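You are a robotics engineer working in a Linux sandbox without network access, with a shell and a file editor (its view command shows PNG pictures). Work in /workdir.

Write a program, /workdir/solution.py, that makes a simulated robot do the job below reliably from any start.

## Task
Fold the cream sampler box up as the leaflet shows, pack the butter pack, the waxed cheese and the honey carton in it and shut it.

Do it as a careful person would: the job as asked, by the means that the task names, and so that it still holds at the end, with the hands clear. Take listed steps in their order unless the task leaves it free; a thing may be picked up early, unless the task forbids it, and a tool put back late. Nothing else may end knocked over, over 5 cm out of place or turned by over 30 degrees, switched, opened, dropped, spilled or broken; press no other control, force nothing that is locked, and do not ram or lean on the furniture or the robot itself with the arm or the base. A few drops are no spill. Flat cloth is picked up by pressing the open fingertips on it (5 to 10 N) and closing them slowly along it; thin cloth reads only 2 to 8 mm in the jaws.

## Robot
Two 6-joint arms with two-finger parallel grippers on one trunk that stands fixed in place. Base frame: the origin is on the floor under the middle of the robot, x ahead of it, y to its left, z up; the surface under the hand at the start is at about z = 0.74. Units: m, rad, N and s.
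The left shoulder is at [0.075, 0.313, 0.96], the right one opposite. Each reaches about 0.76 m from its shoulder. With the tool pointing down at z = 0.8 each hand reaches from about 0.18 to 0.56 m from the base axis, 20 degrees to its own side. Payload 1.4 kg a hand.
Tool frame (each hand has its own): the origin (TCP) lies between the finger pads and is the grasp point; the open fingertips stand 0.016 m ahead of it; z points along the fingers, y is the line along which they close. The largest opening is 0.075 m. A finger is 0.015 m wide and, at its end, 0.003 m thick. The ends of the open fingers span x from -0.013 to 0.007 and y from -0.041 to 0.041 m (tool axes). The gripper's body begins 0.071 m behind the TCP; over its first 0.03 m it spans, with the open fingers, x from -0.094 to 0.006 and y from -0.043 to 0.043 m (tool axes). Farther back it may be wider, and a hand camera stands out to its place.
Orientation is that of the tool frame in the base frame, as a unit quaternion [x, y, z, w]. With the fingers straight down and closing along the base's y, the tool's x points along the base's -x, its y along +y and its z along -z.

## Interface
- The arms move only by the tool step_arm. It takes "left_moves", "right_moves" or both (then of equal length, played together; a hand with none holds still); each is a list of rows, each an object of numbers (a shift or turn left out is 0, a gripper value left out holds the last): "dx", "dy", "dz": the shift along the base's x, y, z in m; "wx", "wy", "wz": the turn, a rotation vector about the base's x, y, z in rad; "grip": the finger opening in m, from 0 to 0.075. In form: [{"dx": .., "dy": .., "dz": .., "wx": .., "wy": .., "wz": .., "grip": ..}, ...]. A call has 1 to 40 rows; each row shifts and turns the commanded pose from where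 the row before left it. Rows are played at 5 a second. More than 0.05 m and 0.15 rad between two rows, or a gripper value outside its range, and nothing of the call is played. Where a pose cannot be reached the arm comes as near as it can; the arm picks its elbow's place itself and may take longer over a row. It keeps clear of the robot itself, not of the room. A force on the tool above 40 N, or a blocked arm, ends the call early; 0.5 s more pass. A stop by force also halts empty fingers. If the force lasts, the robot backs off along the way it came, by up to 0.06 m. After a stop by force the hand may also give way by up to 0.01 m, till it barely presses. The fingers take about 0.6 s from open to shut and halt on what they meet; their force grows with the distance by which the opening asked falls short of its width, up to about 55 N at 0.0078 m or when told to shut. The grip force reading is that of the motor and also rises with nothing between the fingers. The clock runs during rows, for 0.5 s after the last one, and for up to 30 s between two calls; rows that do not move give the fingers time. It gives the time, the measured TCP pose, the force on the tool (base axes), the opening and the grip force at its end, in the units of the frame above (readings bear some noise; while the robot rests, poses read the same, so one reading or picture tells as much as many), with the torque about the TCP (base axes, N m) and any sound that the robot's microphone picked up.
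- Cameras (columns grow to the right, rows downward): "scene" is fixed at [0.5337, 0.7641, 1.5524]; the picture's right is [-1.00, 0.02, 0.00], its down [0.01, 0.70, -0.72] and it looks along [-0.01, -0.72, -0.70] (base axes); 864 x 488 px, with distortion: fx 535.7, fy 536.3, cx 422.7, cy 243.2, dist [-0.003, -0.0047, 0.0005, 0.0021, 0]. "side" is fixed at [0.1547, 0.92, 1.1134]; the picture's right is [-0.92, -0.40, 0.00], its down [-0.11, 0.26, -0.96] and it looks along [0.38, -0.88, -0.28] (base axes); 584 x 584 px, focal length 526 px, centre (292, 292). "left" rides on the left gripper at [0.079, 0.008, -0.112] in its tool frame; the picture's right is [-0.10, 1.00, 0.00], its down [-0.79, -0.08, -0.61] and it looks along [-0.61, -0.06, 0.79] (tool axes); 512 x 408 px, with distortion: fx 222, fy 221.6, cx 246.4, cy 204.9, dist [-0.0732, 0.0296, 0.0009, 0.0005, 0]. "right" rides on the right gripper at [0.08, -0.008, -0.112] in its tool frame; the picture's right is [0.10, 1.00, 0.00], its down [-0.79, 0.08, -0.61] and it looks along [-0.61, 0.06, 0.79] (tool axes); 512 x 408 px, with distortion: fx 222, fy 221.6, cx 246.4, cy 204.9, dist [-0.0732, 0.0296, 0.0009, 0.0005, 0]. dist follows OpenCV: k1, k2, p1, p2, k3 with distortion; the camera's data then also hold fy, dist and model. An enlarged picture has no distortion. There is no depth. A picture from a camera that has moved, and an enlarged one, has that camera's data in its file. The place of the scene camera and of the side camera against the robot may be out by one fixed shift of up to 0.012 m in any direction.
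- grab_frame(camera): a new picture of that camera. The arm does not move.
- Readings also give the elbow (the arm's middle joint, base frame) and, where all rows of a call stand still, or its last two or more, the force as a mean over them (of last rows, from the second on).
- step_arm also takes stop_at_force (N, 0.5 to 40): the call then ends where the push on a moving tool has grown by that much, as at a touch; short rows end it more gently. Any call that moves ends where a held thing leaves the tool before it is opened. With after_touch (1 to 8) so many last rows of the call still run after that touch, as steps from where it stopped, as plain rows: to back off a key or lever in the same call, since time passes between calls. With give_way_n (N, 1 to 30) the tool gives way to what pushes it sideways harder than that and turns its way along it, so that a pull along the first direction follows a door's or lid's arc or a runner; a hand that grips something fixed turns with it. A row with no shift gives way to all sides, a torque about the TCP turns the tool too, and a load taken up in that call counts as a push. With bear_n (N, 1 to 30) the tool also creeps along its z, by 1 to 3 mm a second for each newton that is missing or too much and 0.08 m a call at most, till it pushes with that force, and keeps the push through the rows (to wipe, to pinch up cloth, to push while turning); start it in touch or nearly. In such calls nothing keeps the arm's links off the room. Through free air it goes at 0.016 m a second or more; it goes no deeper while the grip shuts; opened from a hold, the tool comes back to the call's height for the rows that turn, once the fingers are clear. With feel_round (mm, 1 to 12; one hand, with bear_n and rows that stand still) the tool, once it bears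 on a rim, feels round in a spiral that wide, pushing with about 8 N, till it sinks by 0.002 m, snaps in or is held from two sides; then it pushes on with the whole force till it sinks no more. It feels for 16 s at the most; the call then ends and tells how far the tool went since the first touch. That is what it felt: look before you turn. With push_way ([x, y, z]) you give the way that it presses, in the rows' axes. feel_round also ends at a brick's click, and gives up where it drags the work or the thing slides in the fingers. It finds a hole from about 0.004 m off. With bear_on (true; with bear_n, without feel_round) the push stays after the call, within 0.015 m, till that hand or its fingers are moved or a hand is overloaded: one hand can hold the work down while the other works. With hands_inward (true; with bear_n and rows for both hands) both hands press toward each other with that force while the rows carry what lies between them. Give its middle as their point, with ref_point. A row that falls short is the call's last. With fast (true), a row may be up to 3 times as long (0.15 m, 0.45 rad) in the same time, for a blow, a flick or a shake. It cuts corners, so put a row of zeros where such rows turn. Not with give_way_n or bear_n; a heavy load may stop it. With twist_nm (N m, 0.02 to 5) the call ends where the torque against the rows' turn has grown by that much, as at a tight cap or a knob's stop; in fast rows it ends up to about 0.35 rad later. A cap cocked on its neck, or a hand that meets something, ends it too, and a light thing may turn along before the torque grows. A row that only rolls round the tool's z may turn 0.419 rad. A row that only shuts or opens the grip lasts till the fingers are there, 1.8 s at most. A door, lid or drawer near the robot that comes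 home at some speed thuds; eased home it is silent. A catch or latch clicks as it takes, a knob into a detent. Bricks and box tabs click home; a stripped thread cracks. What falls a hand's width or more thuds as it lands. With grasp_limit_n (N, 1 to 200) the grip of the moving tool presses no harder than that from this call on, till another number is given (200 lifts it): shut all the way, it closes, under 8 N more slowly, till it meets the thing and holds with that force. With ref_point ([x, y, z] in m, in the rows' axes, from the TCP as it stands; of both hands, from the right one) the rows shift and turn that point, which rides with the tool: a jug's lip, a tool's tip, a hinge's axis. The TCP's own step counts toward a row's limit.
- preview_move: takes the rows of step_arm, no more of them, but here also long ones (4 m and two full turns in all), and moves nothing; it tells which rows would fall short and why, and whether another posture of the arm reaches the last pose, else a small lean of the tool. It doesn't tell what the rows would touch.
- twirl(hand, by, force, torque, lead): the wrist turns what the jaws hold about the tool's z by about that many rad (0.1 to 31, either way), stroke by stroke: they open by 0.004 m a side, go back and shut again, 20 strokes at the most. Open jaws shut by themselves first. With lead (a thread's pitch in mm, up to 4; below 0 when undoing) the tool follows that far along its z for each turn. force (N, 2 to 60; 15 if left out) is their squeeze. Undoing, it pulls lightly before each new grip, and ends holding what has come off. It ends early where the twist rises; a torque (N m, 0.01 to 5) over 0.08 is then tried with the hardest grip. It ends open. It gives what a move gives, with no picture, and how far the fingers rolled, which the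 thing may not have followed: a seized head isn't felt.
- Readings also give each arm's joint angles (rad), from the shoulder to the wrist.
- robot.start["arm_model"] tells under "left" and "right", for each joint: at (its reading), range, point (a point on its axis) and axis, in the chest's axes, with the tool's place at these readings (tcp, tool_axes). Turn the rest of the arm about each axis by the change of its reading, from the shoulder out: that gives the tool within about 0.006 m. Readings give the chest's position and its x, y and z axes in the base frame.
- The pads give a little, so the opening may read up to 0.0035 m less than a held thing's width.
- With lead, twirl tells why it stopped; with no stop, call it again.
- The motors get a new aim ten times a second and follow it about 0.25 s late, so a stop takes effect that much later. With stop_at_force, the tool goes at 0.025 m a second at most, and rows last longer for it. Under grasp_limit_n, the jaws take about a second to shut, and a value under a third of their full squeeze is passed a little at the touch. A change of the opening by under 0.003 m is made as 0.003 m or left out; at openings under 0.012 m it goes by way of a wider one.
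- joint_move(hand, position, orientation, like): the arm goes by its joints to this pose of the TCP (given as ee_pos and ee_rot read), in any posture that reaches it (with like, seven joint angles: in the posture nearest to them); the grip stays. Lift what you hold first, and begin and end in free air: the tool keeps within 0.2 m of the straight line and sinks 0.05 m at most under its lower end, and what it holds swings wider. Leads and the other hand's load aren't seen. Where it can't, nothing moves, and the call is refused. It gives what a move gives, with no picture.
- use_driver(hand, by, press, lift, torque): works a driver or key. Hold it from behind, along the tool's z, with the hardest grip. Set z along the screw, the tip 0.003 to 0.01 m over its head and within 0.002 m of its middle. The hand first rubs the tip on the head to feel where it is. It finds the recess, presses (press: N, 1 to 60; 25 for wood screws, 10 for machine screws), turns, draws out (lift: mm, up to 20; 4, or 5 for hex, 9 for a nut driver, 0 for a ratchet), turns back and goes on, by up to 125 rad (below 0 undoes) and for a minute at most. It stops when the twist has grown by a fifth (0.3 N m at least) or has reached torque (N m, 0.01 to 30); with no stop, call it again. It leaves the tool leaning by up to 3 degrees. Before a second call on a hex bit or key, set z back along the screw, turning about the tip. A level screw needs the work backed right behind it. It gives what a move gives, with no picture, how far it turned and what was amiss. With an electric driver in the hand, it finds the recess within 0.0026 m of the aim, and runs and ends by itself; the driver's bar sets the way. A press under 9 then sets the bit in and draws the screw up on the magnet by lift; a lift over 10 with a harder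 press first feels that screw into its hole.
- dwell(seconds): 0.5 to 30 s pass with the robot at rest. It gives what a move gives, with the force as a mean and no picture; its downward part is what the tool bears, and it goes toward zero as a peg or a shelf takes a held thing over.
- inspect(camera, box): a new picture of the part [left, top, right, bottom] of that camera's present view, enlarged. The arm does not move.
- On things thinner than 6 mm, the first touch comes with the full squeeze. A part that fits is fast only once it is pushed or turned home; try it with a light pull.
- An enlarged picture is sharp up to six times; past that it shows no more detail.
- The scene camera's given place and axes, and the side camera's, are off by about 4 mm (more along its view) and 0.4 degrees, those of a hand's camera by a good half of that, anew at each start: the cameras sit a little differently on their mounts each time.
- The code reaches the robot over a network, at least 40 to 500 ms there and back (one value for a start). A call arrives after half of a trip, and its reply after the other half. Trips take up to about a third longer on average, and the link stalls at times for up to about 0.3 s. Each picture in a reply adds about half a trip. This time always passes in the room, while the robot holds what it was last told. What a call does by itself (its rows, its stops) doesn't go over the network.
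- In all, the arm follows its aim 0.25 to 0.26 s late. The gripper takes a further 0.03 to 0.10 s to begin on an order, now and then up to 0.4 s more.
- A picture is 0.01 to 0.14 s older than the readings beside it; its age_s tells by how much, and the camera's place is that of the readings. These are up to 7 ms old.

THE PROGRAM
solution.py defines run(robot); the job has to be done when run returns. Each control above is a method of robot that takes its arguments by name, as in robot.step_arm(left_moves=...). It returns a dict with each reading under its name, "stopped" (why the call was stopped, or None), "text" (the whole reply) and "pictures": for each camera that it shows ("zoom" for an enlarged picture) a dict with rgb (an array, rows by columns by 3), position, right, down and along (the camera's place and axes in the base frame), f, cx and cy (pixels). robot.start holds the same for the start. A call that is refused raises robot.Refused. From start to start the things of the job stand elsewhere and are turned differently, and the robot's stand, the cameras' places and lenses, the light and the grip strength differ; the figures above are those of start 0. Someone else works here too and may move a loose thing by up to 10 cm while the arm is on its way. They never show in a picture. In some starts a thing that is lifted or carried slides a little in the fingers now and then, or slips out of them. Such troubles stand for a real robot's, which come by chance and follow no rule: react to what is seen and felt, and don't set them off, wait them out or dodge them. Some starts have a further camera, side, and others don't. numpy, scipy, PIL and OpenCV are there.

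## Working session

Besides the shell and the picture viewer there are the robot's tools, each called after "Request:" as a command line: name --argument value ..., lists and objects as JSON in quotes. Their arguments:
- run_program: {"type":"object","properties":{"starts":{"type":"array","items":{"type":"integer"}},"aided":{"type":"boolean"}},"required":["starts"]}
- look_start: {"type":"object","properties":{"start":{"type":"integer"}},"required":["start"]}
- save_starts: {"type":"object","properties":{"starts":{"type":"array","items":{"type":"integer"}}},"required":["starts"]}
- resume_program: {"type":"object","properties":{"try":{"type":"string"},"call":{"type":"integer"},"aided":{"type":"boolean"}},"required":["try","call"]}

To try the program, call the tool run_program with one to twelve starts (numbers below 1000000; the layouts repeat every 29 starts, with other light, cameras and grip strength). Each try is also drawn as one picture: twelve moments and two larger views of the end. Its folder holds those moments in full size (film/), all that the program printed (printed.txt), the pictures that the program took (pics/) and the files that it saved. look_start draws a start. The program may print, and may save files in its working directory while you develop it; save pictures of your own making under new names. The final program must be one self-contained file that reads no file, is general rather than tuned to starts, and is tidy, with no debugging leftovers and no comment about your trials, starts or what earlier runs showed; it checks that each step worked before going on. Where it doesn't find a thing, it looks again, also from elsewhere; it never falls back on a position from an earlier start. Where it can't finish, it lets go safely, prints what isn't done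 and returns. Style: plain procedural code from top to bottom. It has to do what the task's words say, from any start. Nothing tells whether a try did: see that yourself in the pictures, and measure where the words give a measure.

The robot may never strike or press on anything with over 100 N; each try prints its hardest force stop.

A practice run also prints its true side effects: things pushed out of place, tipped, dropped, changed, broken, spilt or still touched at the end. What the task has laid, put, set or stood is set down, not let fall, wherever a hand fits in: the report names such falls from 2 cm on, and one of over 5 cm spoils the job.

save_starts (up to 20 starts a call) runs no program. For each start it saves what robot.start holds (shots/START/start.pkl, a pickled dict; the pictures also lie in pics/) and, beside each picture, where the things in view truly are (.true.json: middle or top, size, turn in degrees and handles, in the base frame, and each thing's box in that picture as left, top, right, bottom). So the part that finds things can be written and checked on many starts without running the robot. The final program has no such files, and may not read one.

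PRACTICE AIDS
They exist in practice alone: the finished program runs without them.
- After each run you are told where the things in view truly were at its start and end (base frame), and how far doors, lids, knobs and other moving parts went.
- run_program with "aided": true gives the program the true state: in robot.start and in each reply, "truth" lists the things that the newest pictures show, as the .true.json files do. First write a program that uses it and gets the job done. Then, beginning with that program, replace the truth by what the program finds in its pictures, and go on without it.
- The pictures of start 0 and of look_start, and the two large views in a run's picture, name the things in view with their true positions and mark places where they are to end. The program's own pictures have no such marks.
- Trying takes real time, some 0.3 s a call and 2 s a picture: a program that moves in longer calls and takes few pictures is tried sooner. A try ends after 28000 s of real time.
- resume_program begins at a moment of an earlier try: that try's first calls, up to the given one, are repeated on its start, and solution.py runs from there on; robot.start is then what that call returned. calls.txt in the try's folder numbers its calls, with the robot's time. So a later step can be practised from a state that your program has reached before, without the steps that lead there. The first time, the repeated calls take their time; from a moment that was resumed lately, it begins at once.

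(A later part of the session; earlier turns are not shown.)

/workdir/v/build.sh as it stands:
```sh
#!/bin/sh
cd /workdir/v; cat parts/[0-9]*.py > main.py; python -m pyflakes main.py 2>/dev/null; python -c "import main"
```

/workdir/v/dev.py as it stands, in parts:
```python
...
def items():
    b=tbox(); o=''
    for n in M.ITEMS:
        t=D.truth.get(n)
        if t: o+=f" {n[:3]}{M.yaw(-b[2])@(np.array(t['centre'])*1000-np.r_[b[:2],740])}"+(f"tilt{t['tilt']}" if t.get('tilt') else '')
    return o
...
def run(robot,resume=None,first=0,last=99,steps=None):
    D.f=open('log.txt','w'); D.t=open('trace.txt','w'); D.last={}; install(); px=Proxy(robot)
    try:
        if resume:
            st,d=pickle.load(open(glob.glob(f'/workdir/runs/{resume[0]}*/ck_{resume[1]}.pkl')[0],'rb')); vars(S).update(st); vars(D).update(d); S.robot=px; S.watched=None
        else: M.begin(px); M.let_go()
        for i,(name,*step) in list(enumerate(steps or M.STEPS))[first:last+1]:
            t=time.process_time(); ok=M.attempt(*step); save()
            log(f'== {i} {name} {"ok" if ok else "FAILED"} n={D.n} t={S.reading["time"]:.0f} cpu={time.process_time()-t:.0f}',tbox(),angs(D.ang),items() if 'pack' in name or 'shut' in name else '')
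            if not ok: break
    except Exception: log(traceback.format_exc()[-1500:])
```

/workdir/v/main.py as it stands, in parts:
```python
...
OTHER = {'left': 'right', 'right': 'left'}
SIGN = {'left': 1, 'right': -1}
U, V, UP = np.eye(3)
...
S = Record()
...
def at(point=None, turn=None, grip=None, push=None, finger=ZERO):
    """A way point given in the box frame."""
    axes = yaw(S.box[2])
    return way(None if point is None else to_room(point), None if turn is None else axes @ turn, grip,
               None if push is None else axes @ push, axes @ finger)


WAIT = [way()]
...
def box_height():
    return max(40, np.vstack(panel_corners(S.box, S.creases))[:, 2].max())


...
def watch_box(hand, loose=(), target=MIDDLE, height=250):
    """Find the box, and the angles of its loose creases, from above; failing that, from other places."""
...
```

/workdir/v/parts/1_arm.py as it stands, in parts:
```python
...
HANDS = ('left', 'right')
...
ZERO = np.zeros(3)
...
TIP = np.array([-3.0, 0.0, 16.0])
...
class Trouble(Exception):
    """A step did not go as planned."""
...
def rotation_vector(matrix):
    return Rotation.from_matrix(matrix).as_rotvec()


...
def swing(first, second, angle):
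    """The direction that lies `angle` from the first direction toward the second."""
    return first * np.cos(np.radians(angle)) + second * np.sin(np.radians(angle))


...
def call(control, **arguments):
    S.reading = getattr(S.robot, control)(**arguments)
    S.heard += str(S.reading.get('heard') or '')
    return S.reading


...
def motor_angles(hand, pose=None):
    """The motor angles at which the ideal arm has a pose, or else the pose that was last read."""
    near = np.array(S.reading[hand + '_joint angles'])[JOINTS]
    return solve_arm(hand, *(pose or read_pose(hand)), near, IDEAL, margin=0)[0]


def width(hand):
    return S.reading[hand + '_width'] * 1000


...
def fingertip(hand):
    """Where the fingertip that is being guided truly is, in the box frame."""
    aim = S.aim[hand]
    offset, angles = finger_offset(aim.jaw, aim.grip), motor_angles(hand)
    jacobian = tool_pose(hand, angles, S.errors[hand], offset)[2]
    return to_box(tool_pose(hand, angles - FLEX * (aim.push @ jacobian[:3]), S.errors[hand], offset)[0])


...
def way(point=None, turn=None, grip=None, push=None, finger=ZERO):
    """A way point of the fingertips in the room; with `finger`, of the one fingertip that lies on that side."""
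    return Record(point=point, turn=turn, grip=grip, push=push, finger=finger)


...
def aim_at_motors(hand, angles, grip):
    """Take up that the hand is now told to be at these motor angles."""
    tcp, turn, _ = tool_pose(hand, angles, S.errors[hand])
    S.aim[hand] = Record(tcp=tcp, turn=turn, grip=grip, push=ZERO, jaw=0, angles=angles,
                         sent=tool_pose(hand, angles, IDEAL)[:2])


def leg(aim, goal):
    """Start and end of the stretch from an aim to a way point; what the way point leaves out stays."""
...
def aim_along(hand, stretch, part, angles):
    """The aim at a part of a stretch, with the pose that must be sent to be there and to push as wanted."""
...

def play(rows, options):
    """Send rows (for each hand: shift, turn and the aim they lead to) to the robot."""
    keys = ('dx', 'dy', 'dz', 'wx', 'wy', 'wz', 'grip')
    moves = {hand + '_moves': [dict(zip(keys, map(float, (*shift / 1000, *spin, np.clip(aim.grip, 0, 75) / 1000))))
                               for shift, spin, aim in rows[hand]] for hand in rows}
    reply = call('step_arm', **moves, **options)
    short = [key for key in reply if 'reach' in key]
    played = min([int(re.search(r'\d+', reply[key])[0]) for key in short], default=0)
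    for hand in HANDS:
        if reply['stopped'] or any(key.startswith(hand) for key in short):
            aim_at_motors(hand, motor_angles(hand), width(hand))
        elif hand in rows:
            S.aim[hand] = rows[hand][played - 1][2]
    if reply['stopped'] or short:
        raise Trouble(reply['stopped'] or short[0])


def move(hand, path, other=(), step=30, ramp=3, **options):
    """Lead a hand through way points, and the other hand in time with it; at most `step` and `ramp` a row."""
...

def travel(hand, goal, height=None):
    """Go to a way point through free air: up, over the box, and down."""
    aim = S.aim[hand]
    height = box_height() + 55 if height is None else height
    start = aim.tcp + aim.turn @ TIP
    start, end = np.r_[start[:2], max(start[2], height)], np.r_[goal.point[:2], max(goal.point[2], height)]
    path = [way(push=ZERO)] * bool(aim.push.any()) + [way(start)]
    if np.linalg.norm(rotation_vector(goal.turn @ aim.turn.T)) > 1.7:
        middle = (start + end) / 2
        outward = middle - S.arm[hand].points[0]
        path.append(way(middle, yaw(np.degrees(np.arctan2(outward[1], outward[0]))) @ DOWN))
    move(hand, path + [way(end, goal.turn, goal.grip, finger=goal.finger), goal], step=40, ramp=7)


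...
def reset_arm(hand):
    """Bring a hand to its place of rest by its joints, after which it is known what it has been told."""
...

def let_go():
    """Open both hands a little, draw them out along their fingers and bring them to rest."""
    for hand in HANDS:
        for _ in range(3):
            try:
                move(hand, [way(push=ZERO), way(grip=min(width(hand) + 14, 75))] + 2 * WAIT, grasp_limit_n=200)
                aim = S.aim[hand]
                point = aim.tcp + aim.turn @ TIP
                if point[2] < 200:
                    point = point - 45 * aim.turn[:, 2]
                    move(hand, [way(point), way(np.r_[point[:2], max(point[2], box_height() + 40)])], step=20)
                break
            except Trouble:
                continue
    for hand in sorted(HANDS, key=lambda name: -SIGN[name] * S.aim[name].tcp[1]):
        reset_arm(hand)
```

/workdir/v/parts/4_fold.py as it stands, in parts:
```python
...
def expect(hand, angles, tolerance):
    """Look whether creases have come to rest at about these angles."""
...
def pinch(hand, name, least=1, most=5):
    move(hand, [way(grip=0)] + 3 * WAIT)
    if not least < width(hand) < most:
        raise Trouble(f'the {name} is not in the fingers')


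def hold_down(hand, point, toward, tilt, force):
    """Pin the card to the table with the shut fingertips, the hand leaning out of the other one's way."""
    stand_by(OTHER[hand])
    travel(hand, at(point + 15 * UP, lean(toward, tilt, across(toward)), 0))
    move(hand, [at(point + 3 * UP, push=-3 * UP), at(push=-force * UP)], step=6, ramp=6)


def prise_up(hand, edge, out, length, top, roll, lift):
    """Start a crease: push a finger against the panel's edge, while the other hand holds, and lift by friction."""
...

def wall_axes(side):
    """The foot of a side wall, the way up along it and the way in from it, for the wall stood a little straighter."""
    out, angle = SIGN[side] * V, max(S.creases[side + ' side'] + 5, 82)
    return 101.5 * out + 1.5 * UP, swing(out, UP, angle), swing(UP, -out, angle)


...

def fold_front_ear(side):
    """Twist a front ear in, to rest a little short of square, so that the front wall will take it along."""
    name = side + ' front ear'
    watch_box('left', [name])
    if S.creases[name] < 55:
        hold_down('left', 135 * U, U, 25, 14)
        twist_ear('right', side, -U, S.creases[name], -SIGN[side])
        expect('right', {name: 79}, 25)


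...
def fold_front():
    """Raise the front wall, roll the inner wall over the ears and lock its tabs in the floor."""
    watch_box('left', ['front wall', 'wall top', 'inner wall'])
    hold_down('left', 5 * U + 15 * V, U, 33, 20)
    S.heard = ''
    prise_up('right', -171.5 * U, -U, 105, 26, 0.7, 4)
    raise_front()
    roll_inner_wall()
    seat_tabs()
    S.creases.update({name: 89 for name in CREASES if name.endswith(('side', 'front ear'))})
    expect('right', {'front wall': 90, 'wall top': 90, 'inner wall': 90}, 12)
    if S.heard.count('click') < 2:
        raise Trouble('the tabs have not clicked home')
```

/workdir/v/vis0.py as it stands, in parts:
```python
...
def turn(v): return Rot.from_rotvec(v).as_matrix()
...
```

Request:
resume_program --try "071_start1" --call 239 --aided true

```text
start 1: the program ran to its end; ended at 763 s after 111 calls; force stops 0; side effects: none; picture: runs/073_start1/film.png
truly, at the start (base frame, m): cream sampler box middle [0.407, 0.057, 0.741], turned 109.0 degrees; butter pack middle [0.435, 0.307, 0.756], turned -62.0 degrees; cream sampler box inside top [0.406, 0.056, 0.743], turned 109.0 degrees; waxed cheese middle [0.262, 0.276, 0.756], turned 175.0 degrees; honey carton middle [0.245, -0.26, 0.756], turned -163.0 degrees; cream sampler box lid middle [0.238, -0.002, 0.741], turned to -0.0 degrees (shut 90.0, open 0.0); cream sampler box back wall middle [0.32, 0.026, 0.741], turned to -0.0 degrees (shut 90.0, open 0.0); cream sampler box left lid wing middle [0.274, -0.113, 0.741], turned to 0.0 degrees (shut 90.0, open 0.0); cream sampler box right side middle [0.365, 0.177, 0.741], turned to 0.0 degrees (shut 90.0, open 0.0); cream sampler box left back ear middle [0.363, -0.093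, 0.741], turned to 0.0 degrees (shut 90.0, open 0.0); cream sampler box right back ear middle [0.279, 0.146, 0.741], turned to 0.0 degrees (shut 90.0, open 0.0); cream sampler box lid flap middle [0.16, -0.03, 0.741], turned to 0.0 degrees (shut 90.0, open 0.0); cream sampler box right lid wing middle [0.197, 0.106, 0.741], turned to 0.0 degrees (shut 90.0, open 0.0); cream sampler box right front ear middle [0.452, 0.207, 0.741], turned to -0.0 degrees (shut 90.0, open 0.0); cream sampler box left side middle [0.449, -0.063, 0.741], turned to 0.0 degrees (shut 90.0, open 0.0); cream sampler box front wall middle [0.494, 0.087, 0.741], turned to -0.0 degrees (shut 90.0, open 0.0)
truly, at the end (base frame, m): cream sampler box middle [0.363, -0.043, 0.742], turned 0.0 degrees; butter pack middle [0.432, 0.418, 0.756], turned 1.0 degrees; cream sampler box inside top [0.363, -0.041, 0.743], turned 0.0 degrees; waxed cheese middle [0.3, 0.418, 0.756], turned -180.0 degrees; honey carton middle [0.306, -0.365, 0.756], turned -178.0 degrees; cream sampler box lid flap middle [0.361, 0.219, 0.742], turned to 0.4 degrees (shut 90.0, open 0.0); cream sampler box inner wall middle [0.364, -0.193, 0.742], turned to -0.0 degrees (shut 90.0, open 0.0); cream sampler box left front ear middle [0.248, -0.137, 0.763], turned to -1.3 degrees (shut 90.0, open 0.0); cream sampler box wall top middle [0.364, -0.164, 0.742], turned to -0.0 degrees (shut 90.0, open 0.0); cream sampler box left lid wing middle [0.245, 0.138, 0.742], turned to 0.5 degrees (shut 90.0, open 0.0); cream sampler box lid middle [0.361, 0.136, 0.741], turned to 0.6 degrees (shut 90.0, open 0.0); cream sampler box front wall middle [0.363, -0.135, 0.742], turned to 0.3 degrees (shut 90.0, open 0.0); cream sampler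 box right front ear middle [0.472, -0.135, 0.766], turned to -1.0 degrees (shut 90.0, open 0.0); cream sampler box right lid wing middle [0.477, 0.14, 0.742], turned to 1.3 degrees (shut 90.0, open 0.0); cream sampler box left side middle [0.247, -0.044, 0.763], turned to 57.8 degrees (shut 90.0, open 0.0); cream sampler box left back ear middle [0.271, 0.014, 0.779], turned to 100.1 degrees (shut 90.0, open 0.0)
truly, parts that move: cream sampler box lid turns from 90 (shut) to 0 (open) degrees: -0 at the start, -0.9 to 0.9 on the way, 0.6 at the end; cream sampler box back wall turns from 90 (shut) to 0 (open) degrees: -0 at the start, -1.2 to 2.9 on the way, -0.8 at the end; cream sampler box left lid wing turns from 90 (shut) to 0 (open) degrees: 0 at the start, 0 to 0.5 on the way, 0.5 at the end; cream sampler box right side turns from 90 (shut) to 0 (open) degrees: 0 at the start, 0 to 135.9 on the way, 75.8 at the end; cream sampler box left back ear turns from 90 (shut) to 0 (open) degrees: 0 at the start, -3.7 to 172.1 on the way, 100.1 at the end; cream sampler box right back ear turns from 90 (shut) to 0 (open) degrees: 0 at the start, -2.8 to 172.1 on the way, 95.6 at the end; cream sampler box lid flap turns from 90 (shut) to 0 (open) degrees: 0 at the start, 0 to 0.5 on the way, 0.4 at the end; cream sampler box right lid wing turns from 90 (shut) to 0 (open) degrees: 0 at the start, 0 to 1.4 on the way, 1.3 at the end
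```

```bash
cd /workdir; python v/sh.py
```

```text
# 073_start1
  242 box l ok 0.95/178 [310.1   2.6 358.6] err [-1.3  0.1 -0.2] Rbe=-2/-1
  257 box r ok 0.97/177 [310.    2.3 359. ] err [-1.3  0.8 -0.8] Rbe=99/96
== 6 the right back ear ok n=257 t=559 cpu=1 [310.   6.   0.] Rs=73 Rbe=96 Ls=76 
  269 * stand_by:293 stopped stopped in row 4 (left hand): the held thing left the tool; the commanded pose is now the measured one
  269 !! fold_back_ear: stopped in row 4 (left hand): the held thing left the tool; the commanded pose is now the measured one
  278 box r ok 0.99/197 [338.4  15.3 358.7] err [-2.   0.8 -0.1] Lbe=95/96
  288 box l ok 0.97/199 [351.5  14.8 354.1] err [-0.8  0.2 -0.7] Lbe=104/101
== 7 the left back ear ok n=288 t=632 cpu=1 [351.  19.  -5.] Rs=73 Lbe=101 Rbe=96 Ls=60 
  296 box r ok 0.94/302 [362.1 -50.1 449.2] err [-1.3  0.3 -0.6] 
== 8 turning the box ok n=296 t=654 cpu=0 [362. -46.  90.] Rs=76 Lbe=100 Rbe=96 Ls=61 
  302 !! fold_front_ear: the ear is not in the fingers
  311 box l ok 0.97/342 [361.  -49.2 449. ] err [-1.4  0.3 -0.8] Lfe=-1/-2
  316 !! fold_front_ear: the ear is not in the fingers
  325 box l ok 0.98/352 [362.2 -49.5 449.8] err [-2.2 -0.1 -1. ] Lfe=-1/-2
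  330 !! fold_front_ear: the ear is not in the fingers
  339 box l ok 0.98/352 [362.1 -48.7 449.8] err [-2.3 -0.2 -0. ] Lfe=-1/-2
  344 !! fold_front_ear: the ear is not in the fingers
== 9 the left front ear FAILED n=350 t=763 cpu=1 [363. -43.  90.] Rs=76 Lbe=100 Rbe=96 Ls=58 
```

```bash
cd /workdir && python v/sh.py - t 243 302 | grep -v "watch_box\|let_go" | cut -c1-170
```

```text
# 073_start1
243 hold_down:975 L[-22.9 45.2 16.8] e[-2.1 -0.2 -1.8] F[0.1 -1.2 2.6] w0.0 box [1.3 -0.1] 0
244 hold_down:976 L[-24.9 48.3 2.4] e[-0.1 -3.3 0.6] F[0.2 0.8 14.2] w0.0 box [1.3 -0.1] 0
245 twist_ear:1038 R[94. -113.1 81.2] e[-3. 1.6 -3.3] F[-3.8 -1.8 0.4] w37.7 box [1.3 -0.1] 0
246 twist_ear:1039 R[93.7 -106.8 31.1] e[-2.7 1.2 -2.9] F[1.1 -0.3 0.4] w37.7 box [1.3 -0.1] 0
247 pinch:967 R[93.4 -104.2 30.9] e[-2.4 -1.4 -2.7] F[-0.2 -0.3 1.7] w2.2 box [1.3 -0.1] 0 Rs=83
248 twist_ear:1041 R[38.9 -89.5 33.4] e[-0.1 -1.4 -3.4] F[-0.7 1.2 4.] w2.2 box [1.3 -0.1] 0 Rbe=149
249 twist_ear:1042 R[64.2 -84.9 88.2] e[1.2 0.7 3.] F[-2.1 0. -1.3] w25.1 box [1.3 -0.1] 0 Rs=76 Rbe=80
250 fold_back_ear:1054 R[101.9 -88.8 27.] e[-1.9 -0.9 -3.] F[-0.9 0.8 1.5] w53.0 box [1.3 -0.1] 0
251 fold_back_ear:1055 R[15.1 -94.9 20.5] e[12.9 5.3 3.5] F[1.1 1.3 0.3] w53.0 box [1.3 -0.1] 0 Rs=73 Rbe=144
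252 fold_back_ear:1056 R[13.9 -99.7 20.4] e[8.1 -1.8 2.2] F[-0. 0.9 -0.3] w9.8 box [1.3 -0.1] 0 Rs=83 Rbe=172
253 fold_back_ear:1058 R[68.1 -96.5 80.4] e[1.9 -0.3 3.3] F[-0.7 0.4 -1.4] w52.3 box [1.3 -0.1] 1 Rs=73 Rbe=96
254 stand_by:293 L[-28.4 335.2 229.4] e[0.2 1.5 0.6] F[-0.8 -1.4 -0.7] w0.0 box [1.3 -1.1] 1
258 hold_down:975 R[-21.2 -46.1 17.2] e[-3.8 1.1 -2.2] F[0.2 1.3 0.6] w0.0 box [1.4 -0.8] 1
259 hold_down:976 R[-25.1 -48.7 2.2] e[0.1 3.7 0.8] F[-1.6 -2.1 13.4] w0.0 box [1.4 -0.8] 1
260 twist_ear:1038 L[92.4 110.7 81.] e[-1.4 -0.4 -3.] F[0.2 -0.3 1.4] w38.0 box [1.4 -0.8] 1
261 twist_ear:1039 L[93.5 105.3 31.6] e[-2.5 -0.8 -3.2] F[0. -0.3 1.] w38.0 box [1.4 -0.8] 1
262 pinch:967 L[92.7 103.8 31.2] e[-1.7 0.7 -2.8] F[0.3 -0.2 1.3] w2.2 box [1.4 -0.8] 1 Ls=83
263 twist_ear:1041 L[39.6 90.3 32.5] e[-0.9 0.4 -2.6] F[-1. -1.2 1.6] w2.2 box [1.4 -0.8] 1 Lbe=150
264 twist_ear:1042 L[63.6 83.9 88.2] e[1.8 -0.1 2.9] F[-1.6 0.1 -0.8] w25.1 box [1.4 -0.8] 1 Lbe=80 Ls=76
265 fold_back_ear:1054 L[101.7 87.9 27.2] e[-1.7 1.7 -3.1] F[-1.4 0.2 0.7] w53.0 box [1.4 -0.8] 1
266 fold_back_ear:1055 L[14.4 93.5 21.] e[13.6 -3.9 3.] F[0.7 -0.6 -1.1] w53.0 box [1.4 -0.8] 1 Lbe=140 Ls=74
267 fold_back_ear:1056 L[8.1 99.7 19.5] e[13.9 1.8 3.2] F[0. -1.6 -0.2] w10.0 box [3.4 -0.7] 0 Lbe=172 Ls=83
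268 fold_back_ear:1058 L[45.3 85.6 65.8] e[24.7 10.8 17.9] F[-5.5 -3.5 -6.6] w53.0 box [11.3 0.4] -3 tilt11 bw=3 Lbe=125 Ls=63 fw=2
279 hold_down:975 R[-23.1 -46.6 17.5] e[-1.9 1.6 -2.5] F[-1.3 -0. 1.9] w0.0 box [2. -0.8] 0
280 hold_down:976 R[-25.7 -49.4 2.3] e[0.7 4.4 0.7] F[-1.2 -0.7 14.2] w0.0 box [2. -0.8] 0
281 fold_back_ear:1054 L[101.9 90.3 27.] e[-1.9 -0.2 -2.7] F[-2.4 1.1 1.2] w51.6 box [2. -0.8] 0
282 fold_back_ear:1055 L[12.4 94.6 21.2] e[15.6 -4.6 3.1] F[0.7 -0.8 -0.7] w51.6 box [2. -0.8] 0 Lbe=140
283 fold_back_ear:1056 L[6.7 99.8 18.9] e[15.3 2.2 3.8] F[-1.3 -2.9 0.2] w10.0 box [3. -0.7] 0 Lbe=172 Ls=82
284 fold_back_ear:1058 L[51. 96.8 68.] e[19. 1.6 15.8] F[-1.5 0.5 -2.1] w51.7 box [15. -0.5] -4 Lbe=117 Ls=60
285 stand_by:293 R[-39.1 -355.3 228.8] e[-1.2 -1.1 1.2] F[1. 0.4 -0.7] w0.0 box [14. -0.5] -4 Lbe=101
289 stand_by:293 L[-94.1 315.6 229.1] e[-0.7 1.5 0.9] F[1.4 -1. 0.8] w0.0 box [0.8 -0.2] 1
290 carry_box:930 R[-25.1 -103. 67.9] e[0.1 -0. -1.9] F[0.1 -1.2 2.] w50.0 box [0.8 -0.2] 1
291 carry_box:931 R[-24.2 -102.7 27.9] e[-0.8 -0.3 -1.9] F[-0.5 -0.7 1.1] w50.0 box [0.8 -0.2] 1
292 pinch:967 R[-24.7 -101.6 27.4] e[-0.3 -1.4 -1.4] F[-0.9 -0.2 1.] w2.2 box [2.9 -0.9] 1 Rs=90
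293 carry_box:939 R[-26.6 -101.1 82.7] e[1.6 -1.9 3.3] F[-0.4 0.3 -1.4] w36.1 box [-0.5 -3.4] 0 Rs=76
297 stand_by:293 R[-290. 67.7 231.5] e[-0.9 0.4 -1.5] F[-0.1 -1.6 0.4] w0.0 box [-0.3 -1.3] 1
298 hold_down:975 L[135.4 -1.3 16.7] e[-0.4 1.3 -1.7] F[-0.5 -1.1 -0.5] w0.0 box [-0.3 -1.3] 1
299 hold_down:976 L[139.2 1. 2.4] e[-4.2 -1. 0.6] F[-0.3 -0.5 15.] w0.0 box [-0.3 -0.3] 1
300 twist_ear:1038 R[-92.4 111.8 79.8] e[1.4 0.6 -2.1] F[-0.4 -0. 2.2] w37.7 box [-0.3 -0.3] 1
301 twist_ear:1039 R[-91.9 118.6 30.1] e[0.9 -13.2 -1.9] F[0.5 0.4 3.5] w37.8 box [-0.3 -1.3] 1 Ls=37 Lfe=-3
302 pinch:967 R[-90.5 107.3 29.4] e[-0.5 -1.9 -1.2] F[-0. 0.6 0.4] w0.0 box [-0.3 -1.3] 1 Ls=60
```

```bash
cd /workdir && python - <<'E'
p='/workdir/v/parts/4_fold.py'; s=open(p).read()
a=s.index("def wall_axes"); b=s.index("def fold_front_ear")
s=s[:a]+'''def wall_axes(side, angle):
    """The foot of a side wall that stands at an angle, the way up along it and the way in from it."""
    out = SIGN[side] * V
    return 101.5 * out + 1.5 * UP, swing(out, UP, angle), swing(UP, -out, angle)


def twist_ear(hand, side, end, start, facing):
    """Pinch an ear from above and twist it in; the hand's camera faces along the ear or against it."""
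    def on_ear(angle, wall=82, rise=0, grip=None):
        foot, up, inward = wall_axes(side, wall)
        along, fingers = swing(end, inward, angle), wall_axes(side, max(wall, 78))
        heading = facing * swing(end, fingers[2], angle)
        return at(foot + 63 * end + (33 + 5 * facing) * along + 27 * up + rise * fingers[1],
                  np.c_[heading, np.cross(heading, fingers[1]), -fingers[1]], grip)

    wall = S.creases[side + ' side']
    travel(hand, on_ear(start, wall, 50, 50))
    move(hand, [on_ear(start, wall)], step=20)
    move(hand, [on_ear(start, grip=0)], step=4)
    pinch(hand, 'ear')
    move(hand, [on_ear(angle) for angle in np.linspace(start, 150, 13)] + 4 * WAIT)
    move(hand, [on_ear(angle) for angle in np.linspace(150, 85, 6)] + [at(grip=25)] + WAIT + [on_ear(85, rise=60)])


def fold_back_ear(hand):
    """Twist a back ear in, then squeeze it flat on its wall, so that it rests past square and clears the back wall."""
    name, out = hand + ' back ear', SIGN[hand] * V
    watch_box(OTHER[hand], [name])
    hold_down(OTHER[hand], -25 * U - 45 * out, -out, 22, 14)
    if S.creases[name] < 55:
        twist_ear(hand, hand, U, S.creases[name], -1)
    foot, up, inward = wall_axes(hand, 80)
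    wall = foot + 21 * up + 30 * U
    astride = wall + 12 * inward
    travel(hand, at(astride + 70 * U, np.c_[-U, -SIGN[hand] * inward, -up], 48))
    move(hand, [at(astride)] + WAIT, step=12)
    move(hand, [at(wall + 2.5 * inward, grip=0)] + 8 * WAIT, step=3)
    squeezed = width(hand)
    move(hand, [at(astride + 4 * U, grip=48), at(astride + 30 * U + 50 * up)], step=8)
    expect(hand, {name: 96}, 25)
    if squeezed < 5:
        raise Trouble(f'the {name} was not caught')


'''+s[b:]
open(p,'w').write(s)
E
sh v/build.sh
```

```text
(no output)
```

Request:
resume_program --try "071_start1" --call 239 --aided true

```text
start 1: the program ran to its end; ended at 855 s after 152 calls; force stops 0; side effects: none; picture: runs/074_start1/film.png
truly, at the start (base frame, m): cream sampler box middle [0.407, 0.057, 0.741], turned 109.0 degrees; butter pack middle [0.435, 0.307, 0.756], turned -62.0 degrees; cream sampler box inside top [0.406, 0.056, 0.743], turned 109.0 degrees; waxed cheese middle [0.262, 0.276, 0.756], turned 175.0 degrees; honey carton middle [0.245, -0.26, 0.756], turned -163.0 degrees; cream sampler box lid middle [0.238, -0.002, 0.741], turned to -0.0 degrees (shut 90.0, open 0.0); cream sampler box back wall middle [0.32, 0.026, 0.741], turned to -0.0 degrees (shut 90.0, open 0.0); cream sampler box left lid wing middle [0.274, -0.113, 0.741], turned to 0.0 degrees (shut 90.0, open 0.0); cream sampler box right side middle [0.365, 0.177, 0.741], turned to 0.0 degrees (shut 90.0, open 0.0); cream sampler box left back ear middle [0.363, -0.093, 0.741], turned to 0.0 degrees (shut 90.0, open 0.0); cream sampler box right back ear middle [0.279, 0.146, 0.741], turned to 0.0 degrees (shut 90.0, open 0.0); cream sampler box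 lid flap middle [0.16, -0.03, 0.741], turned to 0.0 degrees (shut 90.0, open 0.0); cream sampler box right lid wing middle [0.197, 0.106, 0.741], turned to 0.0 degrees (shut 90.0, open 0.0); cream sampler box right front ear middle [0.452, 0.207, 0.741], turned to -0.0 degrees (shut 90.0, open 0.0); cream sampler box left side middle [0.449, -0.063, 0.741], turned to 0.0 degrees (shut 90.0, open 0.0); cream sampler box front wall middle [0.494, 0.087, 0.741], turned to -0.0 degrees (shut 90.0, open 0.0)
truly, at the end (base frame, m): cream sampler box middle [0.299, -0.276, 0.765], turned -2.0 degrees; butter pack middle [0.432, 0.418, 0.756], turned 1.0 degrees; cream sampler box inside top [0.299, -0.274, 0.766], turned -2.0 degrees; waxed cheese middle [0.3, 0.418, 0.756], turned -180.0 degrees; honey carton middle [0.306, -0.365, 0.756], turned -178.0 degrees; cream sampler box inner wall middle [0.297, -0.342, 0.832], turned to 51.4 degrees (shut 90.0, open 0.0); cream sampler box wall top middle [0.296, -0.367, 0.821], turned to 51.5 degrees (shut 90.0, open 0.0); cream sampler box front wall middle [0.297, -0.355, 0.796], turned to 50.0 degrees (shut 90.0, open 0.0); cream sampler box left front ear middle [0.218, -0.336, 0.806], turned to 80.4 degrees (shut 90.0, open 0.0); cream sampler box right front ear middle [0.377, -0.341, 0.806], turned to 80.6 degrees (shut 90.0, open 0.0); cream sampler box left side middle [0.192, -0.269, 0.79], turned to 76.7 degrees (shut 90.0, open 0.0); cream sampler box right side middle [0.407, -0.275, 0.79], turned to 76.4 degrees (shut 90.0, open 0.0); cream sampler box left back ear middle [0.221, -0.208, 0.788], turned to 94.6 degrees (shut 90.0, open 0.0); cream sampler box right back ear middle [0.381, -0.213, 0.788],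 turned to 94.6 degrees (shut 90.0, open 0.0); cream sampler box back wall middle [0.302, -0.184, 0.753], turned to 2.2 degrees (shut 90.0, open 0.0); cream sampler box lid middle [0.305, -0.097, 0.747], turned to 2.4 degrees (shut 90.0, open 0.0)
truly, parts that move: cream sampler box lid turns from 90 (shut) to 0 (open) degrees: -0 at the start, -0.1 to 4.5 on the way, 2.4 at the end; cream sampler box back wall turns from 90 (shut) to 0 (open) degrees: -0 at the start, -6.2 to 2.2 on the way, 2.2 at the end; cream sampler box left lid wing turns from 90 (shut) to 0 (open) degrees: 0 at the start, 0 to 0.4 on the way, 0.4 at the end; cream sampler box right side turns from 90 (shut) to 0 (open) degrees: 0 at the start, 0 to 90 on the way, 76.4 at the end; cream sampler box left back ear turns from 90 (shut) to 0 (open) degrees: 0 at the start, -1.1 to 172 on the way, 94.6 at the end; cream sampler box right back ear turns from 90 (shut) to 0 (open) degrees: 0 at the start, -1.9 to 172 on the way, 94.6 at the end; cream sampler box lid flap turns from 90 (shut) to 0 (open) degrees: 0 at the start, 0 to 1 on the way, 1 at the end; cream sampler box right lid wing turns from 90 (shut) to 0 (open) degrees: 0 at the start, 0 to 0.3 on the way, 0.3 at the end
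```

```bash
cd /workdir; python v/sh.py
```

```text
# 074_start1
  242 box l ok 0.96/177 [310.    2.2 358.7] err [-1.4 -0.4 -0.2] Rbe=-2/-1
  258 box r ok 0.99/185 [309.5   3.  358.9] err [-1.8  0.4  0.1] Rbe=97/96
== 6 the right back ear ok n=258 t=560 cpu=1 [310.   7.  -1.] Rs=67 Rbe=96 Ls=76 
  274 box l ok 0.99/197 [309.4   2.9 358.7] err [-2.   0.3 -0.1] Lbe=100/96
== 7 the left back ear ok n=274 t=602 cpu=0 [310.   7.  -1.] Rs=67 Lbe=96 Rbe=96 Ls=68 
  282 box r ok 0.96/307 [362.5 -50.4 449.2] err [ 0.2  0.1 -0.6] 
== 8 turning the box ok n=282 t=624 cpu=0 [361. -46.  90.] Rs=76 Lbe=95 Rbe=96 Ls=68 
  295 box r ok 0.95/297 [362.1 -51.5 449. ] err [-0.3 -1.  -0.8] Lfe=81/80
== 9 the left front ear ok n=295 t=659 cpu=0 [361. -46.  90.] Rs=76 Lbe=95 Rbe=96 Ls=77 Lfe=80 
  308 box r ok 0.96/300 [361.  -50.2 449.2] err [-1.4  0.2 -0.6] Rfe=84/80
== 10 the right front ear ok n=308 t=693 cpu=0 [361. -46.  90.] Rs=76 Lbe=95 Rbe=96 Rfe=80 Ls=77 Lfe=80 
  328 * roll_inner_wall:1110 stopped stopped in row 5 (right hand): the held thing left the tool; the commanded pose is now the measured one
  328 !! fold_front: stopped in row 5 (right hand): the held thing left the tool; the commanded pose is now the measured one
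  334 * reset_arm:300 heard thud
  337 box l FAIL 0.06/15 [361.  -50.2 449.2] err [ 60.6 230.2   1.4] fw=0/50 wt=0/52 iw=0/51
  341 box r FAIL 0.13/20 [361.  -50.2 449.2] err [ 60.6 230.2   1.4] fw=0/50 wt=0/52 iw=0/51
  345 box l FAIL 0.13/26 [361.  -50.2 449.2] err [ 60.6 230.2   1.4] fw=0/50 wt=0/52 iw=0/51
  349 box r FAIL 0.19/32 [361.  -50.2 449.2] err [ 60.6 230.2   1.4] fw=0/50 wt=0/52 iw=0/51
  349 !! fold_front: the box is not to be seen
  356 box l FAIL 0.07/18 [361.  -50.2 449.2] err [ 60.6 230.2   1.4] fw=0/50 wt=0/52 iw=0/51
  360 box r FAIL 0.12/19 [361.  -50.2 449.2] err [ 60.6 230.2   1.4] fw=0/50 wt=0/52 iw=0/51
  364 box l FAIL 0.13/26 [361.  -50.2 449.2] err [ 60.6 230.2   1.4] fw=0/50 wt=0/52 iw=0/51
  368 box r FAIL 0.18/31 [361.  -50.2 449.2] err [ 60.6 230.2   1.4] fw=0/50 wt=0/52 iw=0/51
  368 !! fold_front: the box is not to be seen
  375 box l FAIL 0.05/10 [361.  -50.2 449.2] err [ 60.6 230.2   1.4] fw=0/50 wt=0/52 iw=0/51
  379 box r FAIL 0.12/18 [361.  -50.2 449.2] err [ 60.6 230.2   1.4] fw=0/50 wt=0/52 iw=0/51
  383 box l FAIL 0.13/26 [361.  -50.2 449.2] err [ 60.6 230.2   1.4] fw=0/50 wt=0/52 iw=0/51
  387 box r FAIL 0.18/29 [361.  -50.2 449.2] err [ 60.6 230.2   1.4] fw=0/50 wt=0/52 iw=0/51
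  387 !! fold_front: the box is not to be seen
== 11 the front wall FAILED n=391 t=854 cpu=4 [ 299. -276.   88.] lid=2 bw=2 Rs=76 Lbe=95 Rbe=95 Rfe=81 Ls=77 fw=50 wt=52 iw=51 Lfe=80 
```

```bash
cd /workdir && python v/sh.py - t 309 334 | grep -v "watch_box" | cut -c1-200
```

```text
# 074_start1
309 stand_by:293 R[-289.5 66.2 230.3] e[-1.1 0.9 -0.3] F[-0.6 -1.3 0.] w0.0 box [-0.2 -1.4] 1
310 hold_down:975 L[4.3 11.8 16.8] e[0.7 3.2 -1.8] F[-0.1 -1.9 0.3] w0.0 box [-0.2 -1.4] 1
311 hold_down:976 L[6.2 13.3 4.7] e[-1.2 1.7 -1.7] F[2.5 0.5 22.5] w0.0 box [-0.2 -4.4] 1 Rs=82 Rbe=104
312 prise_up:982 R[-184. -2.7 15.5] e[-0.5 2.7 -3.5] F[-0.6 1.4 1.5] w50.4 box [-0.2 -4.4] 1
313 prise_up:983 R[-169.7 -0.7 -2.1] e[1.2 0.7 2.1] F[-8.4 2.1 1.1] w51.0 box [-0.2 -4.4] 1
314 prise_up:985 R[-169.6 0.1 -2.9] e[-0.1 -0.8 0.8] F[-11.5 2.8 4.8] w51.5 L[6.5 14.8 3.9] e[-1.5 0.2 -0.9] F[7.2 0.3 22.1] w0.0 box [-0.2 -4.4] 1 fw=0
315 prise_up:994 R[-123.6 -1. 48.4] e[-35.3 1.1 -5.2] F[-3.5 1.7 1.6] w50.8 box [-0.2 -4.4] 1 fw=3 wt=71 iw=14
316 prise_up:995 R[-183.2 -0.7 47.2] e[-0.8 0.8 1.] F[0.3 -2.4 0.1] w50.4 L[6.8 13.2 4.5] e[-1.8 1.8 -1.5] F[2. 0. 22.3] w0.0 box [-0.2 -4.4] 1 fw=0 wt=35 iw=3
317 raise_front:1088 R[-191. -1.4 34.] e[-0.5 1.4 -2.5] F[1.6 3.5 0.5] w40.4 box [-0.2 -4.4] 1
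318 raise_front:1089 R[-148.2 -0.2 6.8] e[0.5 0.2 1.] F[-1.1 -1.2 -0.4] w40.4 box [-0.2 -4.4] 1
319 raise_front:1090 R[-137. 0.4 21.4] e[-2.3 -0.4 -0.1] F[2. 1.2 -0.2] w2.2 box [-0.2 -4.4] 1 fw=4 wt=39
320 pinch:967 R[-136.9 0.3 21.3] e[-2.4 -0.3 -0.] F[1.4 1.4 0.2] w2.2 box [-0.2 -4.4] 1
321 raise_front:1096 R[-67.8 1.2 75.5] e[9.1 -1.2 5.9] F[-3.9 1.9 -3.2] w2.2 box [-0.2 -4.4] 1 Rfe=87 Ls=75 fw=77 wt=30 iw=1 Lfe=85
322 raise_front:1097 R[-113.3 -0.7 113.6] e[-0.3 0.7 2.3] F[0.5 -0.6 -1.5] w30.1 box [-0.2 -4.4] 1 Rfe=80 fw=37 Lfe=80
323 roll_inner_wall:1102 R[-141.5 -2.4 75.9] e[1.1 2.4 -2.7] F[-0.2 0.1 1.] w0.0 box [-0.2 -4.4] 1
324 roll_inner_wall:1103 R[-20.8 -1.6 61.8] e[-5.7 1.6 -2.3] F[-0.8 0.1 5.5] w0.0 box [-0.2 -4.4] 1 Rs=85 Rbe=102 Rfe=93 Ls=82 fw=86 wt=70 iw=14 Lfe=107
325 roll_inner_wall:1107 R[-21.4 -2.1 54.] e[-5.1 2.1 5.5] F[1.7 -1.4 3.3] w60.1 box [-0.2 -4.4] 1 Rs=88 Rbe=99 Rfe=89 Ls=88 fw=82 wt=84 Lfe=95
326 roll_inner_wall:1110 R[-27.1 -2. 24.8] e[1.1 2. 14.1] F[1.7 -0.7 3.8] w50.4 box [-0.2 -4.4] 1 Rs=90 Rbe=97 Ls=90 fw=86 iw=50 Lfe=89
327 roll_inner_wall:1110 R[-36.6 -1.8 10.8] e[-1.7 1.8 13.4] F[2.1 0.1 3.8] w33.2 box [-0.2 -4.4] 1 fw=89 wt=96 iw=55
329 let_go:310 L[3.4 12.9 6.7] e[0.7 2.7 -0.9] F[-1.2 -0.8 1.1] w13.9 box [-0.2 -4.4] 1 Rbe=98 wt=76 iw=92
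330 let_go:315 L[35.9 19.3 87.] e[-6.8 -4. 9.5] F[-0.6 -0.3 -0.4] w14.0 box [-0.2 -4.4] 1 Rbe=96
331 let_go:310 R[-57.4 -1.2 10.5] e[-1. 1.2 -1.3] F[0.5 0.5 0.2] w32.4 box [-5.1 -5.4] 1 Rs=88 wt=74 iw=78
332 let_go:315 R[-60. 1.1 92.4] e[1. -1.3 4.1] F[1. 0. -1.9] w32.5 box [-12.2 -3.5] 1 tilt14 wt=72 iw=75
```

```bash
cd /workdir
python - <<'E'
p='/workdir/v/parts/1_arm.py'; s=open(p).read()
a=s.index("def play("); b=s.index("def travel(")
s=s[:a]+'''def rows_between(before, after):
    """For each hand, the rows that lead from one aim to the next."""
    steps = {hand: np.r_[(after[hand].sent[0] - before[hand].sent[0]) / 1000,
                         rotation_vector(after[hand].sent[1] @ before[hand].sent[1].T)] for hand in HANDS}
    pieces = 1 + int(max(max(np.linalg.norm(step[:3]) / 0.048, np.linalg.norm(step[3:]) / 0.148)
                         for step in steps.values()))
    return {hand: pieces * [dict(zip(('dx', 'dy', 'dz', 'wx', 'wy', 'wz'), (steps[hand] / pieces).tolist()),
                                 grip=float(np.clip(after[hand].grip, 0, 75)) / 1000)] for hand in HANDS}


def play(plan, hands, options):
    """Lead the hands through a list of aims. Card that slides out of the fingers is no reason to stop."""
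    while plan:
        rows, reached, before = {hand: [] for hand in HANDS}, [], S.aim
        for number, aims in enumerate(plan):
            more = rows_between(before, aims)
            if len(reached) + len(more['left']) > 40:
                break
            rows = {hand: rows[hand] + more[hand] for hand in HANDS}
            reached, before = reached + [number] * len(more['left']), aims
        reply = call('step_arm', **{hand + '_moves': rows[hand] for hand in hands}, **options)
        short = {key: value for key, value in reply.items() if 'reach' in key}
        ended = reply['stopped'] or ''.join(short.values())
        row = re.search(r'row (\\d+)', ended)
        done = reached[int(row[1]) - 1 if row else -1]
        S.aim = dict(plan[done])
        for hand in HANDS:
            if reply['stopped'] or any(key.startswith(hand) for key in short):
                aim_at_motors(hand, motor_angles(hand), width(hand))
        if ended and (S.carrying or 'held thing' not in ended):
            raise Trouble(ended)
        plan, hands = (plan[done:], HANDS) if ended else (plan[done + 1:], hands)


def move(hand, path, other=(), step=30, ramp=3, **options):
    """Lead a hand through way points, and the other hand in time with it; at most `step` and `ramp` a row."""
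    paths = {hand: list(path), OTHER[hand]: list(other)} if other else {hand: list(path)}
    aims, plan = S.aim, []
    for index in range(max(map(len, paths.values()))):
        stretches = {name: leg(aims[name], (paths[name][index:] + WAIT)[0]) for name in paths}
        count = int(np.ceil(max(max(np.linalg.norm(s.shift) / step, np.linalg.norm(s.spin) / 0.13,
                                    np.linalg.norm(s.push) / ramp, 1) for s in stretches.values())))
        for row in range(1, count + 1):
            aims = aims | {name: aim_along(name, stretches[name], row / count, aims[name].angles) for name in paths}
            plan.append(aims)
    play(plan, list(paths), options)


'''+s[b:]
a=s.index("def let_go(")
s=s[:a]+'''def let_go():
    """Open the hands and draw them out along their fingers, the one that holds the card down last."""
    S.carrying = False
    for hand in sorted(HANDS, key=lambda name: -width(name) - S.aim[name].tcp[2] / 100):
        for _ in range(3):
            try:
                grip = min(width(hand) + 30, 75) if width(hand) > 1 else 0
                move(hand, [way(push=ZERO), way(grip=grip)] + 2 * WAIT, ramp=7, grasp_limit_n=200)
                aim = S.aim[hand]
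                point = aim.tcp + aim.turn @ TIP
                if point[2] < 200:
                    point = point - 60 * aim.turn[:, 2]
                    move(hand, [way(point), way(np.r_[point[:2], max(point[2], box_height() + 40, 120)])], step=20)
                break
            except Trouble:
                continue
    for hand in sorted(HANDS, key=lambda name: -SIGN[name] * S.aim[name].tcp[1]):
        reset_arm(hand)

'''
open(p,'w').write(s)
p='/workdir/v/parts/4_fold.py'; s=open(p).read()
s=s.replace("hold_down('left', 5 * U + 15 * V, U, 33, 20)","hold_down('left', 5 * U + 32 * V, U, 33, 20)").replace("prise_up('right', -171.5 * U, -U","prise_up('right', -171.5 * U + 25 * V, -U")
open(p,'w').write(s)
p='/workdir/v/parts/3_prepare.py'; s=open(p).read()
s=s.replace("""        raise Trouble(f'the {name} is not in the fingers')
    return turn""","""        raise Trouble(f'the {name} is not in the fingers')
    S.carrying = True
    return turn""").replace("""    aim = S.aim[hand]
    point = aim.tcp + aim.turn @ TIP
    move(hand, [way(grip=min(width(hand) + 16""","""    S.carrying, aim = False, S.aim[hand]
    point = aim.tcp + aim.turn @ TIP
    move(hand, [way(grip=min(width(hand) + 16""")
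open(p,'w').write(s)
p='/workdir/v/dev.py'; s=open(p).read()
s=s.replace("S.watched=None\n","S.watched=None; S.carrying=False\n")
open(p,'w').write(s)
E
sh v/build.sh
cat > solution.py <<'E'
import sys; sys.path.insert(0,'/workdir/v')
import dev
def run(robot): dev.run(robot,resume=('074_start1',308),first=11)
E
```

```text
(no output)
```

Request:
resume_program --try "074_start1" --call 308 --aided true

```text
start 1: the program ran to its end; ended at 881 s after 94 calls; force stops 3, the hardest at 40 N; side effects: none; picture: runs/075_start1/film.png
truly, at the start (base frame, m): cream sampler box middle [0.407, 0.057, 0.741], turned 109.0 degrees; butter pack middle [0.435, 0.307, 0.756], turned -62.0 degrees; cream sampler box inside top [0.406, 0.056, 0.743], turned 109.0 degrees; waxed cheese middle [0.262, 0.276, 0.756], turned 175.0 degrees; honey carton middle [0.245, -0.26, 0.756], turned -163.0 degrees; cream sampler box lid middle [0.238, -0.002, 0.741], turned to -0.0 degrees (shut 90.0, open 0.0); cream sampler box back wall middle [0.32, 0.026, 0.741], turned to -0.0 degrees (shut 90.0, open 0.0); cream sampler box left lid wing middle [0.274, -0.113, 0.741], turned to 0.0 degrees (shut 90.0, open 0.0); cream sampler box right side middle [0.365, 0.177, 0.741], turned to 0.0 degrees (shut 90.0, open 0.0); cream sampler box left back ear middle [0.363, -0.093, 0.741], turned to 0.0 degrees (shut 90.0, open 0.0); cream sampler box right back ear middle [0.279, 0.146, 0.741], turned to 0.0 degrees (shut 90.0, open 0.0); cream sampler box lid flap middle [0.16, -0.03, 0.741], turned to 0.0 degrees (shut 90.0, open 0.0); cream sampler box right lid wing middle [0.197, 0.106, 0.741], turned to 0.0 degrees (shut 90.0, open 0.0); cream sampler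 box right front ear middle [0.452, 0.207, 0.741], turned to -0.0 degrees (shut 90.0, open 0.0); cream sampler box left side middle [0.449, -0.063, 0.741], turned to 0.0 degrees (shut 90.0, open 0.0); cream sampler box front wall middle [0.494, 0.087, 0.741], turned to -0.0 degrees (shut 90.0, open 0.0)
truly, at the end (base frame, m): cream sampler box middle [0.367, -0.03, 0.741], turned 4.0 degrees; butter pack middle [0.432, 0.418, 0.756], turned 1.0 degrees; cream sampler box inside top [0.367, -0.028, 0.743], turned 4.0 degrees; waxed cheese middle [0.3, 0.418, 0.756], turned -180.0 degrees; honey carton middle [0.306, -0.365, 0.756], turned -178.0 degrees; cream sampler box lid flap middle [0.349, 0.231, 0.742], turned to 0.3 degrees (shut 90.0, open 0.0); cream sampler box left lid wing middle [0.239, 0.144, 0.742], turned to 0.3 degrees (shut 90.0, open 0.0); cream sampler box lid middle [0.355, 0.149, 0.742], turned to -0.1 degrees (shut 90.0, open 0.0); cream sampler box wall top middle [0.372, -0.093, 0.793], turned to 86.3 degrees (shut 90.0, open 0.0); cream sampler box left front ear middle [0.299, -0.098, 0.767], turned to 89.6 degrees (shut 90.0, open 0.0); cream sampler box front wall middle [0.372, -0.096, 0.767], turned to 89.4 degrees (shut 90.0, open 0.0); cream sampler box inner wall middle [0.371, -0.089, 0.768], turned to 92.8 degrees (shut 90.0, open 0.0); cream sampler box right lid wing middle [0.47, 0.16, 0.742], turned to 0.3 degrees (shut 90.0, open 0.0); cream sampler box right front ear middle [0.444, -0.088, 0.767], turned to 89.6 degrees (shut 90.0, open 0.0); cream sampler box back wall middle [0.361, 0.062, 0.742], turned to 0.1 degrees (shut 90.0, open 0.0); cream sampler box left side middle [0.266, -0.037, 0.767], turned to 89.1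 degrees (shut 90.0, open 0.0)
truly, parts that move: cream sampler box lid turns from 90 (shut) to 0 (open) degrees: -0 at the start, -0.6 to 4.5 on the way, -0.1 at the end; cream sampler box back wall turns from 90 (shut) to 0 (open) degrees: -0 at the start, -6.2 to 0.6 on the way, 0.1 at the end; cream sampler box left lid wing turns from 90 (shut) to 0 (open) degrees: 0 at the start, 0 to 0.4 on the way, 0.3 at the end; cream sampler box right side turns from 90 (shut) to 0 (open) degrees: 0 at the start, 0 to 90 on the way, 89.1 at the end; cream sampler box left back ear turns from 90 (shut) to 0 (open) degrees: 0 at the start, -1.1 to 172 on the way, 94.8 at the end; cream sampler box right back ear turns from 90 (shut) to 0 (open) degrees: 0 at the start, -1.9 to 172 on the way, 95 at the end; cream sampler box lid flap turns from 90 (shut) to 0 (open) degrees: 0 at the start, 0 to 0.4 on the way, 0.3 at the end; cream sampler box right lid wing turns from 90 (shut) to 0 (open) degrees: 0 at the start, 0 to 0.3 on the way, 0.3 at the end
```

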